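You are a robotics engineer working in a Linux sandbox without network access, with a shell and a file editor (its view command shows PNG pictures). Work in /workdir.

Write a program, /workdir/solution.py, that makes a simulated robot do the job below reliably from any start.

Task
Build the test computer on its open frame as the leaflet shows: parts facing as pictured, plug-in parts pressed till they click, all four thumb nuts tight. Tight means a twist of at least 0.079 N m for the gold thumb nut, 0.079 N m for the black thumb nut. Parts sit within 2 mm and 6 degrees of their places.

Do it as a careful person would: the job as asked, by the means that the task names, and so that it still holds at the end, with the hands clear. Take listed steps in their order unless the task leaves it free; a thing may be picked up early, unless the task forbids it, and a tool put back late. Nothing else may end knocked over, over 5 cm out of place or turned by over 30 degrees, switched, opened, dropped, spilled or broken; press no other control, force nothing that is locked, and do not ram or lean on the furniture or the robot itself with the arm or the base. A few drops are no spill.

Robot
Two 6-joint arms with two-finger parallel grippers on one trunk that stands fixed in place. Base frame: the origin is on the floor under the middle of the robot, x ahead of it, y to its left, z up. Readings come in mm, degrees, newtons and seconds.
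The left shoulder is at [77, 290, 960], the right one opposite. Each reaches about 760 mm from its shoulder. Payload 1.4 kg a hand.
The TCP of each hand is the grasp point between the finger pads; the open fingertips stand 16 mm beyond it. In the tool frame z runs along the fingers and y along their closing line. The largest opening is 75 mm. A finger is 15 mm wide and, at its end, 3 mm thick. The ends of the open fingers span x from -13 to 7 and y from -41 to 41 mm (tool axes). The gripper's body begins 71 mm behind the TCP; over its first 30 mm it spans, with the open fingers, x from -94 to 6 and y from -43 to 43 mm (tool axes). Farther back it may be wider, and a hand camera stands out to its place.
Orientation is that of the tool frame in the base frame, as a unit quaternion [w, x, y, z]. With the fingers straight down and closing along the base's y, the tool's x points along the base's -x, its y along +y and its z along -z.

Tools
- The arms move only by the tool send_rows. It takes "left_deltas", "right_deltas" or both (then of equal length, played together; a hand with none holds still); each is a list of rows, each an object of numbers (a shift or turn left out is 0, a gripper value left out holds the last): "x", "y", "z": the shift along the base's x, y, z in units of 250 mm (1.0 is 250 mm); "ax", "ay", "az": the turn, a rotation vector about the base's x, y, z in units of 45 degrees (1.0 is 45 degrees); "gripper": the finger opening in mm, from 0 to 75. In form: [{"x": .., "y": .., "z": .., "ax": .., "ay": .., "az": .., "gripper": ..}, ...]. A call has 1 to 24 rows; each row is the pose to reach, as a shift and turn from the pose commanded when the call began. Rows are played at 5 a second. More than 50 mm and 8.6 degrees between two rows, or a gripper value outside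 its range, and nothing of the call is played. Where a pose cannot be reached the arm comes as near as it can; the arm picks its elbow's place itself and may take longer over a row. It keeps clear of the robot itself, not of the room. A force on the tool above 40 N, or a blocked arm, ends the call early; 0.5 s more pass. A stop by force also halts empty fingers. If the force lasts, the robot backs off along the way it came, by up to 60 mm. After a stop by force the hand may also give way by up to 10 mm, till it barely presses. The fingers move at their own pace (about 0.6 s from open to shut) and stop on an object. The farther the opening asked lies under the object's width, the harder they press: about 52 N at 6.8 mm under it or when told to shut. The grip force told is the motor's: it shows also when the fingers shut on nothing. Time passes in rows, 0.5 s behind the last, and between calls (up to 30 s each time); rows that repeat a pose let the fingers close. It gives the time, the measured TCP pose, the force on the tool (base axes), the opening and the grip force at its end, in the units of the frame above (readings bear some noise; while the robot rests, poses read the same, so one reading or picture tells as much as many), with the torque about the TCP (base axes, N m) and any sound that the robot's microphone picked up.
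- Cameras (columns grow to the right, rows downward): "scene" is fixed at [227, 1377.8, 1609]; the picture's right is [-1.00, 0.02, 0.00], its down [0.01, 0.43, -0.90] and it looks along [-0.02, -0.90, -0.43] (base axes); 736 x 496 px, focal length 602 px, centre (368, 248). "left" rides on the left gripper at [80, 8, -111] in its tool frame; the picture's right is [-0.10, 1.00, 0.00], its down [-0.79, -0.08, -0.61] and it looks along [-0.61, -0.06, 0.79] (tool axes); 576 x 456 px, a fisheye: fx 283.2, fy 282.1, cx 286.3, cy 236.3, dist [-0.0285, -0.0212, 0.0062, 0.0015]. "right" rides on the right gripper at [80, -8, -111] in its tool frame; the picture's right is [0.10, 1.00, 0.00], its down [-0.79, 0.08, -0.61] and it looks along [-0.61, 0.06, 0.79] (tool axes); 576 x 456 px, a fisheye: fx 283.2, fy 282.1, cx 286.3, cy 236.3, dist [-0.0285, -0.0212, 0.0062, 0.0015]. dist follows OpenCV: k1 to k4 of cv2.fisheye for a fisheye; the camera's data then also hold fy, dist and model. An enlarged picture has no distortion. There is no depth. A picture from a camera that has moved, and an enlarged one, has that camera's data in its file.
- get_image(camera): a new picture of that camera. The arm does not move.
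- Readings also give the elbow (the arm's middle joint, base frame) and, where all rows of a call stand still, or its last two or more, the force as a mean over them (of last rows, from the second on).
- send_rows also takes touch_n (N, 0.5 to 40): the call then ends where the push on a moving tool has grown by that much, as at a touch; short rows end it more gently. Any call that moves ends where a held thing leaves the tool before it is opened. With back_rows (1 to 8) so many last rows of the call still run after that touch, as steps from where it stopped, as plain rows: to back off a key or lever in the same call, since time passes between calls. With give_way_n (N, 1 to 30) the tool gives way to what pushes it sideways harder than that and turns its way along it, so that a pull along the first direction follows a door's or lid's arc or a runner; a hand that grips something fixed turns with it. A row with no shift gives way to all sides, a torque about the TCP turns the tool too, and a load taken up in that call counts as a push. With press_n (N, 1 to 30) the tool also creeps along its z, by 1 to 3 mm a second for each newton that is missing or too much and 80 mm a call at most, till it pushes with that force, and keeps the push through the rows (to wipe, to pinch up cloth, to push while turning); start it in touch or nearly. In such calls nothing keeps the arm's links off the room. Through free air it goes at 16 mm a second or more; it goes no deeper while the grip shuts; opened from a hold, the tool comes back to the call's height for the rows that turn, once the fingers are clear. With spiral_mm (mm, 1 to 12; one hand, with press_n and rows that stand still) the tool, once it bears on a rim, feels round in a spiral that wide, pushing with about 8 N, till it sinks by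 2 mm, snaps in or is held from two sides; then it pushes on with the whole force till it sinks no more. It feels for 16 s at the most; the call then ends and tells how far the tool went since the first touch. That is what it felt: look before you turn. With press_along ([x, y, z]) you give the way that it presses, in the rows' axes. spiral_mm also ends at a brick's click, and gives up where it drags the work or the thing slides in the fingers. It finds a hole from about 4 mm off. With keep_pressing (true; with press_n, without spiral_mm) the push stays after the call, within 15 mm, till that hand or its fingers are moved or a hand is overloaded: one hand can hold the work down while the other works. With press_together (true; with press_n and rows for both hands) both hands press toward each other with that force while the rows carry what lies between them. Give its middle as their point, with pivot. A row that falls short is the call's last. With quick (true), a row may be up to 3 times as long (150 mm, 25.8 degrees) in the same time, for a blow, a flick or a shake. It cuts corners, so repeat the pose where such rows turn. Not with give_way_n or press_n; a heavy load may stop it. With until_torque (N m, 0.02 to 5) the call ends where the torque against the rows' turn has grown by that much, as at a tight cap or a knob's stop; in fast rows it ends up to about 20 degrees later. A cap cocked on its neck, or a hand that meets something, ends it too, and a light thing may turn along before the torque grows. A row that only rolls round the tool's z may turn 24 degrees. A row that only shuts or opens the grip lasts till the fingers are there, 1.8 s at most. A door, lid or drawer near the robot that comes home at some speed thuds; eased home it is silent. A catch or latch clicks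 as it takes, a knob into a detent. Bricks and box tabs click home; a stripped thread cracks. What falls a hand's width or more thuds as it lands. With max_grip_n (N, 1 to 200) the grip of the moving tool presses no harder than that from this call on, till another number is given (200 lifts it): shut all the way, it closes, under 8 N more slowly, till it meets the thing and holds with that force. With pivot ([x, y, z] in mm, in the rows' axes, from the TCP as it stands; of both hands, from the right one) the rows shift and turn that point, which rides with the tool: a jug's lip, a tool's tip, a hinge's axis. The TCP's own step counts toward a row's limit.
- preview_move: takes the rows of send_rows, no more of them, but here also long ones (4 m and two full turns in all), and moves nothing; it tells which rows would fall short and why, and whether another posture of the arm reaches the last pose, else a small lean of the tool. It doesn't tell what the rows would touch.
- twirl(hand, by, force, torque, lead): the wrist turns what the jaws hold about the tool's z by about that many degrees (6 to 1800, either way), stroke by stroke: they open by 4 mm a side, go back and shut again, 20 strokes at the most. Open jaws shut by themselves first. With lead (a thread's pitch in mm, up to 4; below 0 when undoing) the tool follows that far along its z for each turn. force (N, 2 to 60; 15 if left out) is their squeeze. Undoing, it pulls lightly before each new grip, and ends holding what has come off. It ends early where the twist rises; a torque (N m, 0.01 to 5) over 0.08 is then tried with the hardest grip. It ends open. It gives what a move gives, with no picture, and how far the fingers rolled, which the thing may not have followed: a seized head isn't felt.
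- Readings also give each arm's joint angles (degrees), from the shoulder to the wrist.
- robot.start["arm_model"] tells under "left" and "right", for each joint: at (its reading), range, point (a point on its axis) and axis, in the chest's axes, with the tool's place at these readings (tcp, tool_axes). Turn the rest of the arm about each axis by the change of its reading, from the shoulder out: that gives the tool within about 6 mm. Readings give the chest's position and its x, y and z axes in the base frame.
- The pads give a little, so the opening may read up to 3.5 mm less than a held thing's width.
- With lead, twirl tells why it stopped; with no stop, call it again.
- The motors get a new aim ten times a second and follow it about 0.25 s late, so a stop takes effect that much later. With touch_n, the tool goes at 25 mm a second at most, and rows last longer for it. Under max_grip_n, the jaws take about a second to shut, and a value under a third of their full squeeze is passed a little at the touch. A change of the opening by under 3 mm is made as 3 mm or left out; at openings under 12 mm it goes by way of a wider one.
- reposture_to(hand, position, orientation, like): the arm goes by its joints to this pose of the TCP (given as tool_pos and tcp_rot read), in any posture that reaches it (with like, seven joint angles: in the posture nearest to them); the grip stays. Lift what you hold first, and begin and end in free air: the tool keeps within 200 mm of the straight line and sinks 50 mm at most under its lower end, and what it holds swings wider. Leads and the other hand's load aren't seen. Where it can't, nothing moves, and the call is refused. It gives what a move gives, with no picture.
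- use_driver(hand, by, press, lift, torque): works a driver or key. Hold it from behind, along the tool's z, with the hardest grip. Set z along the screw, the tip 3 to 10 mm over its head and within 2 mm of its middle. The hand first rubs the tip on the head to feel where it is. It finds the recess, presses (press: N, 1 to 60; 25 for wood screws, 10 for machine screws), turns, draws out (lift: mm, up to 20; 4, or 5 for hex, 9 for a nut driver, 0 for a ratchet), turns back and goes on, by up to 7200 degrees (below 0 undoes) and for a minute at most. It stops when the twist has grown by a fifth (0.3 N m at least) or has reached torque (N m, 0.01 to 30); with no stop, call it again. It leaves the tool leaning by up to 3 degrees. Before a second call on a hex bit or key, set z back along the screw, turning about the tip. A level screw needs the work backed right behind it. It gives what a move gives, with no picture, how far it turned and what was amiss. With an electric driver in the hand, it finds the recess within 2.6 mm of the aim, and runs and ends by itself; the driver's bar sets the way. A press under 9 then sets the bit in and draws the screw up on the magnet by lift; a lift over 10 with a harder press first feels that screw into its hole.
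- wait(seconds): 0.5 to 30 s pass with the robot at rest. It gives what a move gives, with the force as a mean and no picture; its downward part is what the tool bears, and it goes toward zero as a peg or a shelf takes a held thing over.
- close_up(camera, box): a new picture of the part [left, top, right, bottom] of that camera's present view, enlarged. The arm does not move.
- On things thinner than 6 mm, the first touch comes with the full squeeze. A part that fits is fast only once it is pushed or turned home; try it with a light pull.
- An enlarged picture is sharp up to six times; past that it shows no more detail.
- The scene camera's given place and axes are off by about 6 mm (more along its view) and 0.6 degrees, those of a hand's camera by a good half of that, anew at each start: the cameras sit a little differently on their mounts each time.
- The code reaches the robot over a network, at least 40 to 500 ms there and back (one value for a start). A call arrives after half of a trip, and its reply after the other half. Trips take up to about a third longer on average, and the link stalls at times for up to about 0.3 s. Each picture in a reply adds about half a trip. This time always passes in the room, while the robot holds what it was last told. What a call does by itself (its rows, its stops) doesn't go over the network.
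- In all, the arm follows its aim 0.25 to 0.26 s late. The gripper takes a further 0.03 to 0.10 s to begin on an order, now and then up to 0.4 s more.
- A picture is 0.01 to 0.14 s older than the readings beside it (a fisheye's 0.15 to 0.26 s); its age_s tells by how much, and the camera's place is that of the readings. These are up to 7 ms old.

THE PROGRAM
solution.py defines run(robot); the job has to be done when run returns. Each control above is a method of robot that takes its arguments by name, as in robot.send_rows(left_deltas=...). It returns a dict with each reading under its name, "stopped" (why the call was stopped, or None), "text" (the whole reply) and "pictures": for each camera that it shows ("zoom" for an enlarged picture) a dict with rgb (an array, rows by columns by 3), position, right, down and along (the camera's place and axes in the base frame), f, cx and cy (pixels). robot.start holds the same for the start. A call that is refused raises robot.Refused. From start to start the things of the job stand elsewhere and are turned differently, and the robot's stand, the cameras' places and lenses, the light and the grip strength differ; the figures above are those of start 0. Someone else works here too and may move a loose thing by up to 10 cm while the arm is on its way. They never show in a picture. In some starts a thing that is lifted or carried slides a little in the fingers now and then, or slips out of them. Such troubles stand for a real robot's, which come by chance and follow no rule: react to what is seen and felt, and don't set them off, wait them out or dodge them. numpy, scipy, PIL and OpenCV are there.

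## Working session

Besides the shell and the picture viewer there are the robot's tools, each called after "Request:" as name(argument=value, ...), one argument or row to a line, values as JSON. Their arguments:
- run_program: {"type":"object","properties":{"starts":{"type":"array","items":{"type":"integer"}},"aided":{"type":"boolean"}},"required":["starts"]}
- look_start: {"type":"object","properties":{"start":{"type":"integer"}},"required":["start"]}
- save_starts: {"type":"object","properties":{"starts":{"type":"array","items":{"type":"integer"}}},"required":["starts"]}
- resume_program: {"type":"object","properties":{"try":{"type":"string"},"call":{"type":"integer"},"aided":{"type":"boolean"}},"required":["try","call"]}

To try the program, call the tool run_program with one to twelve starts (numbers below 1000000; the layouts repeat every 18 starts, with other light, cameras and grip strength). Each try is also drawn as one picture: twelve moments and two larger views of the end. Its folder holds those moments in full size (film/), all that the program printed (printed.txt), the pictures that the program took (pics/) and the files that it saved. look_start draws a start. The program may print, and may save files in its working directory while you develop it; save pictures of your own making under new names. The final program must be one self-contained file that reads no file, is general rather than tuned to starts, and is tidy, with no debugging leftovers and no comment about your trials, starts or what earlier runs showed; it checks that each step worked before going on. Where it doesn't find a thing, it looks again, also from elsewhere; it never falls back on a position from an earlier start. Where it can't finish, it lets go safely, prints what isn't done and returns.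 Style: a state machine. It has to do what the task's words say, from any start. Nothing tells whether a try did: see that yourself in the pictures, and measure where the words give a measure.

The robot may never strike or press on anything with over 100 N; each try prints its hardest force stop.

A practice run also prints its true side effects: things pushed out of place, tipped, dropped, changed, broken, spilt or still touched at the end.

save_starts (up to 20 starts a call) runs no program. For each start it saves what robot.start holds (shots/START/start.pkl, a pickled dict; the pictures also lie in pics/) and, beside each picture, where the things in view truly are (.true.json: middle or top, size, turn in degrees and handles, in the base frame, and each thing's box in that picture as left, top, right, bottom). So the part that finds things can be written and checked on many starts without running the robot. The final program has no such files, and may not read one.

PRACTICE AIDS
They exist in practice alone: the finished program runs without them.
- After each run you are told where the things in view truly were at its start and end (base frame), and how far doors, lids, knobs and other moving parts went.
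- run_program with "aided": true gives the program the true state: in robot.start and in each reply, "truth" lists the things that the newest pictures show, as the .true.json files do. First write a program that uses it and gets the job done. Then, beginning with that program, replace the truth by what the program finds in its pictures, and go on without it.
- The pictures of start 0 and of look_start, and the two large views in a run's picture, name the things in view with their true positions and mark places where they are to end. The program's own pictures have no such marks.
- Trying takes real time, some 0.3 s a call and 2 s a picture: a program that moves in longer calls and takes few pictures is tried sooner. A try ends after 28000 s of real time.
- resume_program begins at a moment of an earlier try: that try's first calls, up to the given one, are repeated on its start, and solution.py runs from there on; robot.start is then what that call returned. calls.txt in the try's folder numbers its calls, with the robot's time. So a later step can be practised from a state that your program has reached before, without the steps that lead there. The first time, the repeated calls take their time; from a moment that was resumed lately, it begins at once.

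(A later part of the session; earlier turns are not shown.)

```bash
cd /workdir; ls; wc -l src/*.py
```

```text
dev
dump.py
lib.py
m.py
mk.py
old
p.sh
pics
runs
shots
sims.sh
solution.py
src
start0
tab.py
   146 src/a_geom.py
    77 src/b_kin.py
   540 src/c_vision.py
   212 src/d_models.py
   114 src/d_parts.py
   184 src/e_world.py
   219 src/f_arm.py
   408 src/g_sight.py
   533 src/h_plan.py
   215 src/h_slide.py
   687 src/i_skills.py
   232 src/j_job.py
  3567 total
```

```bash
cd /workdir; cat src/i_skills.py
```

```text
# ---------------------------------------------------------------------- goals

class Seat:
    """Where a part belongs. rim: how far above it the part meets its socket. early: how far above it to let go.
    lee: how far toward the near side to come down, so as to pass a tall neighbour."""

    good_enough = 10.0

    def __init__(self, computer, name, local, rim, way="laid", early=0.0, lee=0.0):
        self.computer, self.name, self.local, self.rim, self.early, self.lee = computer, name, local, rim, early, lee
        self.screwed, self.plugged = way == "screwed", way == "plugged"
        self.forces = () if early else (6, 12, 18, 23, 27) if self.plugged else (5,)
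        self.snug, self.fast, self.presses, self.hardest = False, False, 0, 0.0

    def poses(self, kind):
        count = 24 if kind.repeats > 4 else kind.repeats
        return np.array([self.computer.pose @ self.local @ pose(axes=rz(360 * k / count)) for k in range(count)])

    def options(self, planner, thing, grasps):
        """The poses that count as seated, with the cost and finger room for each arm and grasp."""
        places = self.poses(thing.kind)
        released = np.array([raised(place, 3.5 if self.screwed else self.early) for place in places])
        relief = planner.scene.relief(thing, extra=[(thing.shape, released[0])])
        costs, rooms = planner.standing_costs(grasps, released, relief, 3.0, 2.0)
        if self.screwed:
            turning = np.maximum.accumulate([np.roll(costs, steps, axis=0) for steps in range(7)])
            costs = np.minimum(turning[6], turning[3] + 8.0)
        for place, side, index in np.argwhere(np.isfinite(costs) & (len(self.forces) > 1)):
            arm, frame = planner.arms[side], grasps.frames[index]
            strength = arm.strength(arm.calibration.roughly(places[place] @ frame), inverse(frame)[:3, 3])
            costs[place, side, index] += max(max(self.forces) - strength, 0.0) * (0.05 * min(self.rim, 10.0) + self.presses)
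        return places, costs, rooms


class Aside:
    """Any free place on the bench outside a banned region."""

    good_enough = 40.0

    def __init__(self, banned):
        self.banned = banned

    def options(self, planner, thing, grasps):
        relief = planner.scene.relief(thing)
        places = planner.bench_places(thing.kind, relief, thing.kind.stands[0], self.banned)
        costs, rooms = planner.taking_costs(grasps, places, relief, relief)
        return places, costs + 6.0 * (places[:, 2, 2] < 0.9)[:, None, None], rooms


def seats(computer):
    """The leaflet's steps in their order."""
    def on_board(x, y, z):
        return pose(np.add(BOARD_ON_FRAME, (x, y, z)))

    x, y = CPU_AT
    steps = [("mainboard", on_board(0, 0, 0), 9.3),
             *(("gold nut", on_board(-HOLE_SPREAD, side * HOLE_SPREAD, 0), 7.7, "screwed", 8.5) for side in (1, -1)),
             ("processor", on_board(x, y, 3.8), 2.0),
             ("contact frame", on_board(x, y, 5.9), 13.7),
             ("heat sink", on_board(-13, 53, 1), 3.8, "plugged"),
             *(("black nut", on_board(x, y + side * STUD_SPREAD, 12.9), 6.7, "screwed", 6.5) for side in (1, -1)),
             ("power module", on_board(-4, -76, 1), 9.9, "plugged"),
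             *(("memory", on_board(slot, 0, 1), 5.9, "plugged") for slot in (-44, -63)),
             ("cooler", on_board(x, y, 7.6), 5.3, "plugged"),
             ("fan", on_board(x + CRADLE_AT[0], y, 7.6 + CRADLE_AT[2] + 40), 18.0, "plugged", 10.0, 6.0),
             ("button", pose((-62, -99, PLATE_TOP)), 5.2, "plugged"),
             ("drive", pose((35, -101, PLATE_TOP + 1)), 21.0, "plugged"),
             ("card", on_board(16, 76, 1), 9.3, "plugged")]
    return [Seat(computer, *step) for step in steps]


# --------------------------------------------------------------------- skills

OUTLOOKS = (((400, 430, 1000), 10, 5), ((400, 150, 1000), -20, 5), ((500, 130, 990), -25, 20), ((520, 380, 990), -15, 20))
NOOKS = (((370, 300, 950), 0, -12), ((600, 220, 935), -10, 30), ((370, 150, 945), -45, -8), ((570, 70, 935), -30, 30),
         ((400, 400, 945), 45, 0), ((600, 400, 935), 10, 30))


class Skills:
    """What the hands can do, each with a check that it worked."""

    def __init__(self, scene):
        self.scene, self.planner, self.arms = scene, Planner(scene), scene.arms

    # ---- moving and looking

    def other(self, arm):
        return self.arms[arm is self.arms[0]]

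    def travel(self, arm, q):
        arm.watching = False
        if self.scene.bench.local is None or not arm.oriented:
            arm.follow([q])
        else:
            arm.follow(self.planner.way(arm, q), 40.0 if arm.load is None else 30.0 if arm.load.shape.radius > 20 else 16.0)

    def go(self, arm, tool):
        self.travel(arm, within_range(arm.calibration.exact(tool)))

    def park(self, arm):
        if np.abs(arm.goal - arm.resting).max() > 1.0:
            self.travel(arm, arm.resting)

    def make_way(self, arm):
        """Sends the other arm out of the way."""
        self.park(self.other(arm))

    def look_from(self, arm, outlook, first=False):
        (x, y, z), yaw, pitch = outlook
        mirror = arm.chain.mirror
        self.make_way(arm)
        if self.scene.bench.local is not None:
            ground = self.scene.relief().maps[-1].take(Relief.cells(np.array([x, y * mirror])))
            z = max(z, ground + 45.0 + 2.0 * (0 if arm.load is None else arm.load.shape.radius))
        self.travel(arm, within_range(arm.chain.joints(pose((x, y * mirror, z), hand_axes(yaw * mirror, pitch)))))
        if arm.load is None and arm.opening < 70:
            arm.grip(75)
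        if not arm.oriented:
            self.scene.calibrate(arm)
        if first:
            self.scene.orient(arm)
        if arm.oriented:
            self.scene.scan(arm)

    def look_over(self, thing, swing):
        """Scans the surroundings of a thing, or of the place where it was lost, with the nearer hand."""
        point = thing.last[:3, 3] if thing.local is None else thing.middle
        arm = min(self.arms, key=lambda arm: norm((point - arm.chain.base)[:2]))
        way = (point - arm.chain.base) * (1, 1, 0)
        x, y, _ = arm.chain.base + unit(way) * np.clip(norm(way), 330, 500)
        yaw, pitch = math.degrees(math.atan2(way[1], way[0])) + swing, np.interp(norm(way), (420, 600), (5, 22))
        self.look_from(arm, ((max(x, 330), y * arm.chain.mirror, BENCH_TOP + 195), yaw * arm.chain.mirror, pitch))
        if thing.local is None:
            self.scene.look_back(arm, thing)

    def get_clear(self, arm):
        """Brings a hand up out of whatever it was at, and finds out whether it still holds its load."""
        if arm.load is not None:
            arm.grip(0)
            if arm.opening < arm.load.width - 4.5:
                self.lose(arm)
        if arm.load is None and 3 < arm.opening < 70:
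            arm.grip(arm.opening + 5)
        inward = unit((arm.chain.base - arm.tool[:3, 3]) * (1, 1, 0))
        for way in (UP, -arm.tool[:3, 2], unit(UP + inward)) if arm.tool[2, 3] < BENCH_TOP + 185 else ():
            with contextlib.suppress(Trouble):
                return arm.slide(shifted(arm.tool, 45.0 * way), 8.0)

    def lay_down(self, arm):
        """Leaves a held thing on a free place, as it lies best or else as it is held."""
        thing = arm.load
        move = self.planner.plan(thing, Aside(None))
        if move is None or move.action == "hand_over":
            spots = self.planner.free_spots(self.scene.relief(), thing.shape.radius)
            spot = min(spots, key=lambda spot: norm(spot - arm.chain.base), default=thing.middle * (1, 1, 0) + BENCH_TOP * UP)
            lowest = apply(thing.pose, thing.shape.corners)[:, 2].min()
            place = shifted(thing.pose, spot - (*thing.middle[:2], lowest))
            move = Move("put_down", arm, inverse(thing.local), thing.width, place, thing.width + 12, 0.0)
        self.put_down(move)

    # ---- taking and leaving

    def pick(self, move, thing):
        if self.take(move, thing):
            move.arm.slide(raised(move.arm.tool, 35.0), 8.0)
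            self.check_hold(move.arm)

    def take(self, move, thing):
        """Takes hold of a thing, unless it turns out to lie otherwise than planned. Gives whether it did."""
        arm, scene = move.arm, self.scene
        self.make_way(arm)
        arm.grip(move.opening)
        self.go(arm, thing.pose @ move.grasp @ backed(STAND_OFF))
        if not self.find_again(arm, thing):
            return False
        grasp = one_grasp(thing.kind, move.grasp, move.width)
        costs, rooms = self.planner.standing_costs(grasp, scene.grounded(thing)[None], scene.relief(thing), steep=0.0)
        if not np.isfinite(costs[0, self.arms.index(arm), 0]):
            return False
        if abs(move.width + 2 * Relief.GAPS[rooms[0, 0]] - move.opening) > 1:
            arm.grip(move.width + 2 * Relief.GAPS[rooms[0, 0]])
        self.close_on(arm, thing, move.grasp, move.width)
        return True

    def headroom(self, thing, grasp):
        """How far to raise a grasp so that the fingers are over the thing."""
        tips = apply(thing.pose @ grasp, (0, 0, TIP))
        return max(apply(thing.pose, thing.shape.corners)[:, 2].max() - tips[2] + 18.0, 35.0)

    def close_on(self, arm, thing, grasp, width):
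        """Brings the open fingers round a thing and takes it."""
        before, near = (thing.pose @ grasp @ backed(distance) for distance in (32.0, 12.0))
        arm.follow(arm.line(arm.tool, before) + arm.line(before, near), 12.0)
        self.pinch(arm, thing, grasp, width, -10.0 * near[:3, 2])
        held = inverse(thing.pose) @ arm.tool
        square = turn(np.degrees(np.cross(held[:3, 1], grasp[:3, 1]))) if thing.kind.repeats <= 4 else np.eye(3)
        held = pose(held[:3, 3] + grasp[:3, 1] * ((grasp[:3, 3] - held[:3, 3]) @ grasp[:3, 1]), square @ held[:3, :3])
        thing.put(inverse(held), variances((1.1, 0.4, 1.0, 1.0, 1.5, 1.0)), arm)
        arm.load, thing.width = thing, width

    def pinch(self, arm, thing, grasp, width, back):
        depth, blocked = min(1.0, 0.06 * np.ptp(thing.shape.corners, axis=0).min() + 0.3), 0
        for attempt in range(7):
            arm.approach(thing.pose @ grasp, back)
            if attempt == 0 and not (self.scene.look_at(arm, thing, STILL, SLIPPED if thing.hand else NUDGED) or self.hidden(arm, thing)):
                raise Trouble(f"the {thing.name} is not between the fingers")
            miss = (inverse(thing.pose @ grasp) @ arm.tool)[:3, 3]
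            trace("close_on miss", miss)
            if np.all(np.abs(miss) < np.array([1.5, 1.5, depth]) * (1 + 0.15 * attempt)):
                break
            if miss[2] < -4.5:
                blocked += 1
                if blocked == 3:
                    raise Trouble(f"the fingers do not get round the {thing.name}")
                above = grasp @ backed(4.0 - miss[2])
                self.settle(arm, lambda: thing.pose @ above, back)
                self.scene.look_at(arm, thing, UNSURE if thing.hand else SETTLED)
        arm.grip(0)
        trace("gripped", arm.opening, width)
        if not -4.0 < arm.opening - width < 2.5:
            arm.grip(width + 12)
            raise Trouble(f"the fingers shut to {arm.opening:.0f} mm on the {thing.name}")

    def check_hold(self, arm):
        thing = arm.load
        if arm.opening < thing.width - 4.5:
            raise Trouble(f"the {thing.name} slipped out of the fingers")

    def lose(self, arm):
        self.scene.distrust(arm.load.middle)
        arm.load.forget()
        arm.load = None

    def let_go(self, arm, opening, spread=(1.0, 1.0, 1.0, 1.5, 1.5, 2.0)):
        thing, place = arm.load, arm.load.pose
        arm.grip(opening)
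        thing.put(place, variances(spread))
        arm.load = None

    def put_down(self, move):
        arm, thing = move.arm, move.arm.load
        self.make_way(arm)
        self.go(arm, raised(move.place, 22.0) @ inverse(thing.local))
        self.check_hold(arm)
        self.scene.look_at(arm, thing, SLIDING, SLIPPED)
        arm.approach(raised(move.place, 4.0) @ inverse(thing.local), 10.0 * UP)
        arm.slide(raised(move.place, -2.5) @ inverse(thing.local), 2.5)
        self.ease(arm)
        self.let_go(arm, move.opening)
        thing.local = settled(thing.kind, thing.local, apply(move.place, thing.shape.corners)[:, 2].min())
        arm.slide(raised(arm.tool @ backed(STAND_OFF), 3.0), 8.0)

    def hand_over(self, move, thing):
        giver, taker, scene = thing.hand, move.arm, self.scene
        self.make_way(giver)
        self.go(giver, move.place @ inverse(thing.local))
        self.check_hold(giver)
        scene.look_at(giver, thing, SLIDING, SLIPPED)
        taker.grip(move.opening)
        self.go(taker, thing.pose @ move.grasp @ backed(STAND_OFF))
        if not scene.look_at(taker, thing, UNSURE, SLIPPED):
            raise Trouble(f"the {taker.side} hand does not see the {thing.name} in the other one")
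        width = thing.width
        self.close_on(taker, thing, move.grasp, move.width)
        giver.load = None
        taker.slide(taker.tool)
        giver.grip(width + 14)
        giver.slide(giver.tool @ backed(STAND_OFF), 10.0)
        self.park(giver)
        self.check_hold(taker)

    def draw(self, move):
        """Draws the frame along by one of its studs, taking some of its weight."""
        arm, scene, frame = move.arm, self.scene, self.scene.computer
        self.make_way(arm)
        self.go(arm, raised(frame.pose @ move.grasp, 35.0))
        if not scene.look_at(arm, frame, STANDING, NUDGED):
            frame.forget()
            raise Trouble("the frame is not where it was")
        arm.grip(move.opening)
        arm.slide(raised(frame.pose @ move.grasp, 12.0))
        self.pinch(arm, frame, move.grasp, move.width, 10.0 * UP)
        start, tips = arm.tool, (0, 0, TIP - 4)
        with contextlib.suppress(Trouble):
            arm.haul(arm.line(start, shifted(start, move.shift)), 10.0 * unit(move.shift) + 8.0 * UP, tips)
        trace("drawn", move.shift, apply(arm.tool, tips) - apply(start, tips), gap(start, arm.tool), arm.force, arm.opening)
        arm.push(arm.tool, np.zeros(3), tips)
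        shift = (apply(arm.tool, tips) - apply(start, tips)) * (1, 1, 0)
        stud = min(STUDS, key=lambda stud: norm(move.grasp[:2, 3] - stud))
        frame.put(towed(frame, apply(frame.pose, (*stud, 0)), shift)[-1], variances((6, 6, 0.2, 0.1, 0.1, 5)))
        arm.grip(move.opening)
        self.withdraw(arm, 60.0)
        arm.grip(75)
        if not scene.measure(arm, scene.picture(arm), frame):
            frame.forget()

    def drag(self, move, thing):
        """Slides a thing along under the fingertips."""
        arm, tips, force = move.arm, np.array([0.0, 0.0, TIP]), 4.0 if thing.shape.radius < 20 else 6.0
        self.make_way(arm)
        arm.grip(move.opening)
        self.go(arm, raised(thing.pose @ move.grasp, 30.0))
< truncated lines 305-395 >
... """Measures a part and the computer in one picture, and again from the side if the other hand is watching."""
        scene, found, seen = self.scene, False, False
        for k, eye in enumerate([arm, self.other(arm)][:1 + self.other(arm).watching] + [arm]):
            if eye is arm and k and found and seen:
                break
            points = apply(thing.pose, thing.shape.corners)
            points = np.vstack([points[points[:, 2] < points[:, 2].min() + 70], self.place(seat)[:3, 3]])
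            wide = eye is arm and (thing.shape.radius > 100 or k and not found)
            view = scene.picture(eye) if wide else scene.zoom(eye, points, 22.0 + 12.0 * (eye is arm and k > 0))
            found |= scene.measure(eye, view, scene.computer, STANDING, NUDGED)
            changes = (STANDING, TOPPLED) if thing.hand is None else (SLIDING if eye is arm else UNSURE, SLIPPED)
            seen |= scene.measure(eye, view, thing, *changes)
        if not found:
            scene.computer.forget()
            raise Trouble("the computer is not where it was")
        return seen

    def call_witness(self, thing):
        """Has the idle hand come and watch a held part from the side."""
        arm = self.other(thing.hand)
        path = None if arm.watching else self.planner.vantage(arm, thing)
        trace("witness", path and path[-1])
        if path is not None:
            if arm.opening < 70:
                arm.grip(75)
            arm.follow(path)
            arm.watching = True

    def watch(self, arm, thing, seat):
        self.check_hold(arm)
        if not self.sight_in(arm, thing, seat):
            raise Trouble(f"the {thing.name} is not seen in the fingers")

    def hover(self, arm, thing, seat):
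        """Brings a held part just over its socket."""
        for attempt in range(4):
            arm.approach(raised(self.place(seat), seat.rim + 2.8) @ inverse(thing.local), 10.0 * UP)
            if attempt == 0:
                self.watch(arm, thing, seat)
            across, heights = self.miss(thing, seat)
            trace("hover", across, heights.min(), heights.max(), arm.goal - arm.posture.q)
            if heights.min() > seat.rim + 14.0:
                raise Trouble(f"the {thing.name} is caught on its way down")
            if norm(across) < 1.0 + 0.2 * attempt:
                return

    def lower(self, arm, thing, seat, height):
        """Aims a held part at a height over its place."""
        arm.slide(raised(self.place(seat), height) @ inverse(thing.local), 2.5)
        trace("lower", *self.miss(thing, seat), arm.force, arm.heard)

    def bear_down(self, arm, thing, seat, force):
        """Presses a held part straight down where it stands."""
        arm.push(arm.tool, -force * UP, apply(thing.local, (0, 0, thing.shape.low[2])))
        trace("bear", force, *self.miss(thing, seat), arm.force, arm.heard)

    def inside(self, thing, seat):
        across, heights = self.miss(thing, seat)
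        if seat.rim < 3.0:
            return norm(across) < 1.2 and heights.max() < seat.rim + 0.3
        return norm(across) < 2.2 and heights.max() < seat.rim - min(2.0, 0.35 * seat.rim)

    def carry_to(self, arm, thing, seat):
        self.make_way(arm)
        self.go(arm, self.place(seat) @ pose((-seat.lee, 0, seat.rim + 16.0)) @ inverse(thing.local))
        self.check_hold(arm)
        if thing.width < 18 and thing.shape.radius > 25:
            self.call_witness(thing)
        self.watch(arm, thing, seat)

    def feel_in(self, arm, thing, seat, radius):
        """Lowers a held part into its socket, feeling round for it if it lands on the rim."""
        self.hover(arm, thing, seat)
        self.lower(arm, thing, seat, seat.rim - 3.0)
        if not self.inside(thing, seat):
            self.bear_down(arm, thing, seat, 4.0)
        if not self.inside(thing, seat):
            foot = apply(thing.local, (0, 0, thing.shape.low[2]))
            arm.stir(raised(self.place(seat), seat.rim - 1.0) @ inverse(thing.local), radius, 4.0, foot)
            trace("stir", *self.miss(thing, seat), arm.force, arm.heard)

    def look_in_touch(self, arm, thing, seat):
        self.call_witness(thing)
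        arm.calibration.wander(20.0)
        self.watch(arm, thing, seat)
        arm.calibration.wander(20.0)
        trace("in touch", *self.miss(thing, seat))

    def insert(self, arm, thing, seat, radius):
        """One try at setting a held part into its socket and pressing it home. Gives whether it is in."""
        self.feel_in(arm, thing, seat, radius)
        if not self.inside(thing, seat) and not arm.clicks:
            self.look_in_touch(arm, thing, seat)
        across, heights = self.miss(thing, seat)
        if self.inside(thing, seat):
            self.lower(arm, thing, seat, seat.early - 1.5)
        elif not (seat.plugged and norm(across) < 1.3 and heights.max() < seat.rim - 0.5):
            return arm.clicks > 0
        self.press_home(arm, thing, seat)
        if heights.max() > seat.rim - 2.5 and seat.plugged and not (arm.clicks or seat.early):
            self.look_in_touch(arm, thing, seat)
            return self.inside(thing, seat)
        return True

    def press_home(self, arm, thing, seat):
        """Presses a held part ever harder, until it clicks or the arm has no more to give."""
        seat.hardest = arm.strength(arm.posture.q, thing.local[:3, 3])
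        for force in np.unique(np.minimum(seat.forces, seat.hardest)):
            if not arm.clicks:
                self.bear_down(arm, thing, seat, force)
        self.ease(arm)

    def fit(self, move, seat):
        """Sets a held part into its place, presses it till it clicks if it is to, and lets go of it."""
        arm, thing = move.arm, move.arm.load
        self.carry_to(arm, thing, seat)
        arm.clicks = 0
        if not any(self.insert(arm, thing, seat, radius) for radius in (1.5, 2.0, 2.0, 2.5, 3.0)):
            raise Trouble(f"the {thing.name} does not go into its place")
        self.leave(move, seat)

    def refit(self, move, thing, seat):
        """Takes a new hold of a part that stands high in its socket, and presses it again."""
        if self.take(move, thing):
            move.arm.clicks = 0
            self.lower(move.arm, thing, seat, -1.5)
            self.press_home(move.arm, thing, seat)
            self.leave(move, seat)

    def leave(self, move, seat):
        arm, thing = move.arm, move.arm.load
        seat.fast = seat.plugged and arm.clicks > 0
        self.let_go(arm, move.opening)
        self.expect(thing, seat)
        self.withdraw(arm, self.headroom(thing, inverse(thing.pose) @ arm.tool))

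    def expect(self, thing, seat):
        """Takes a part that has been let go of to be in its socket."""
        height = 0.3 * seat.rim * (seat.plugged and not seat.fast)
        thing.put_on(self.scene.computer, raised(seat.local, height), variances((0.4, 0.4, 1.0 + 0.5 * height, 1.0, 1.0, 0.7)))

    def press(self, thing, seat):
        """Sets a part that stands in its socket upright under the fingertips, and presses it until it clicks."""
        arm, touch, opening = self.planner.prod(thing, seat.presses)
        self.make_way(arm)
        self.go(arm, raised(thing.pose @ touch, 25.0))
        self.sight_in(arm, thing, seat)
        arm.grip(opening)
        upright, tips = self.place(seat) @ touch, apply(inverse(touch), thing.kind.crown)
        sway = apply(thing.pose - self.place(seat), thing.kind.crown)
        way = -unit(upright[:3, :3] @ touch[:3, :3].T @ thing.kind.crown)
        self.settle(arm, lambda: raised(shifted(upright, sway), 3.0), 8.0 * UP)
        arm.clicks = 0
        arm.slide(raised(shifted(upright, sway), -1.0), 2.5)
        limit = arm.strength(arm.posture.q, tips)
        with contextlib.suppress(Trouble):
            arm.push(arm.tool, -5.0 * UP, tips)
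            arm.haul(arm.line(arm.tool, raised(upright, (arm.tool - upright)[2, 3])), 5.0 * way, tips)
            for force in np.unique(np.minimum((14, 21, 27, 31, 35), limit)):
                if not arm.clicks:
                    arm.push(raised(upright, (arm.tool - upright)[2, 3]), force * way, tips)
                    trace("press", force, (arm.tool - upright)[:3, 3], turn_of(arm.tool @ inverse(upright)), arm.force, arm.heard)
            if not arm.clicks and seat.presses > 0:
                arm.push(arm.tool, min(46.0, 2.2 * limit) * way, tips, 2)
            elif not arm.clicks and limit < 30:
                arm.lean_on(way, tips)
        seat.fast |= arm.clicks > 0
        arm.push(arm.tool, np.zeros(3), tips, 3)
        self.expect(thing, seat)
        self.withdraw(arm, 25.0)
        return arm

    def settle(self, arm, target, back):
        """Comes to a pose again and again until the hand is close to it."""
        for attempt in range(4):
            arm.approach(target(), back)
            if norm((arm.tool - target())[:2, 3]) < 1.2 + 0.3 * attempt:
                return

    # ---- thumb nuts

    def orbit(self, arm, tool, middle, relief, elbow):
        """How far a hand can go round a vertical axis from a pose: clockwise (below zero) and the other way."""
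        angles = np.arange(-240, 241, 10)
        tools = np.array([turned_about(tool, middle, rz(angle)) for angle in angles])
        q = arm.calibration.roughly(tools)
        free = (leeway(q) > 3) & np.isfinite(self.planner.reach_costs(arm, tools, relief)) & (q[:, 2] > elbow)
        free &= (relief.room(tools, np.full(len(tools), 15.0)) >= 0) & (np.abs(q[:, 5] - q[24, 5]) < np.abs(angles) + 60)
        return angles[(angles <= 0) & ~free].max(initial=-250) + 10, angles[(angles >= 0) & ~free].min(initial=250) - 10

    def start_nut(self, arm, thing, seat):
        """Gets a held nut onto its stud and turns it until it holds against a light pull."""
        for radius in (1.5, 2.0, 2.0, 2.5, 3.0):
            self.feel_in(arm, thing, seat, radius)
            start, middle = arm.tool, thing.pose[:3, 3]
            angle = np.clip(self.orbit(arm, raised(start, 6.0), middle, self.scene.relief(), 25)[0], -120, -40)
            arm.spin(start, angle, 7.0, -4.0 * UP, middle)
            low = self.miss(thing, seat)[1].max()
            arm.push(arm.tool, 6.5 * UP, np.zeros(3))
            high = self.miss(thing, seat)[1].max()
            trace("start nut", angle, low, high, arm.force, arm.opening)
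            self.check_hold(arm)
            if high < low + 4.5:
                return
            self.withdraw(arm, 12.0)
            arm.spin(arm.tool, -angle, 12.0)
        raise Trouble(f"the {thing.name} does not catch its thread")

    def strokes(self, arm, thing, seat):
        """The worth of the handiest stroke round a nut's place, the hand's pose at its end and its angle."""
        middle, relief, options = self.place(seat)[:3, 3], self.scene.relief(thing), []
        way = middle - arm.chain.base
        for pitch, swing in itertools.product((0, 10, 20, 30, 40), (0, 45, -45)):
            axes = hand_axes(math.degrees(math.atan2(way[1], way[0])) + swing, pitch)
            tool = pose(middle + UP * (seat.early + 3.0 + 0.06 * pitch) - axes[:, 2] * (TIP - 3.0), axes)
            first, last = self.orbit(arm, tool, middle, relief, 38)
            options.append((last - first - 1.5 * pitch - 200 * (last - first < 40), turned_about(tool, middle, rz(first)), last - first))
        return max(options, key=lambda option: option[0])

    def fasten(self, move, seat):
        """Starts a held nut on its stud and lets go of it."""
        arm, thing = move.arm, move.arm.load
        self.carry_to(arm, thing, seat)
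        self.start_nut(arm, thing, seat)
        self.ease(arm)
        self.let_go(arm, 21.0)
        self.withdraw(arm, 18.0)

    def tighten(self, thing, seat):
        """Turns a started nut stroke by stroke until the wrist feels it tight, and once more in a short stroke."""
        def worth(option):
            return option[1] + 90 * (gap(option[0].tool, thing.pose)[0] < 60)

        thing.put_on(self.scene.computer, raised(seat.local, 3.0), variances((0.3, 0.3, 2.0, 0.5, 0.5, 1.0)))
        arm, _, end, angle = max(((arm, *self.strokes(arm, thing, seat)) for arm in self.arms), key=worth)
        trace("strokes", arm.side, end[2, 2], angle)
        if angle < 30:
            raise Trouble(f"no hand can go round the {thing.name}")
        end = self.stand_round(arm, thing, seat, end)
        middle = self.place(seat)[:3, 3]
        for _ in range(math.ceil(3400 / angle)):
            stroke, snug = min(angle, 70) if seat.snug else angle, seat.snug
            arm.spin(end, stroke, 22.0, middle=middle, opening=21.0)
            seat.snug = True
            arm.spin(turned_about(end, middle, rz(stroke)), -stroke, 18.0, middle=middle, opening=0.0)
            lag, torque = arm.chain.mirror * (arm.posture.q[5] - arm.aim[5]), -arm.moment @ arm.tool[:3, 2]
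            trace("stroke", lag, torque, arm.opening, (arm.tool - end)[:3, 3], arm.heard)
            if arm.opening < 10.0:
                raise Trouble(f"the fingers have slipped off the {thing.name}")
            seat.snug = lag > 1.15 or lag > 0.8 and torque > 0.1
            if snug and seat.snug:
                seat.fast = True
                arm.grip(21.0)
                self.expect(thing, seat)
                self.withdraw(arm, 25.0)
                return arm
        raise Trouble(f"the {thing.name} does not get tight")

    def stand_round(self, arm, thing, seat, tool):
        """Brings the open fingers round a nut on its stud."""
        local = inverse(self.place(seat)) @ tool
        if gap(arm.tool, thing.pose)[0] < 60 and not seat.snug:
            arm.follow([arm.calibration.exact(raised(tool, 18.0))])
        else:
            self.make_way(arm)
            self.go(arm, raised(tool, 30.0))
            if not self.sight_in(arm, thing, seat):
                seat.snug = False
                thing.forget()
                raise Trouble(f"the {thing.name} has left its stud")
        tool = self.place(seat) @ local
        if abs(arm.opening - 21.0) > 3:
            arm.grip(21.0)
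        arm.approach(raised(tool, 9.0), 9.0 * UP)
        arm.slide(tool, 3.0)
        return tool

    def inspect(self, arm, thing, seat):
        """Looks at a part that has been let go of. Gives its sideways error and its least and greatest height over its place."""
        arm.grip(75)
        if not self.sight_in(arm, thing, seat):
            return np.inf, np.inf, np.inf
        across, heights = self.miss(thing, seat)
        trace("inspect", across, heights.min(), heights.max())
        return norm(across), *heights

    def join(self, thing, seat):
        """Makes a fitted part one with the computer."""
        computer = self.scene.computer
        computer.shape = joined([(computer.shape, pose()), (thing.shape, seat.local)])
        computer.kind = Kind(computer.shape, GREEN, 0.0, rests=[pose()])
        self.scene.things.remove(thing)
        thing.local = None
```

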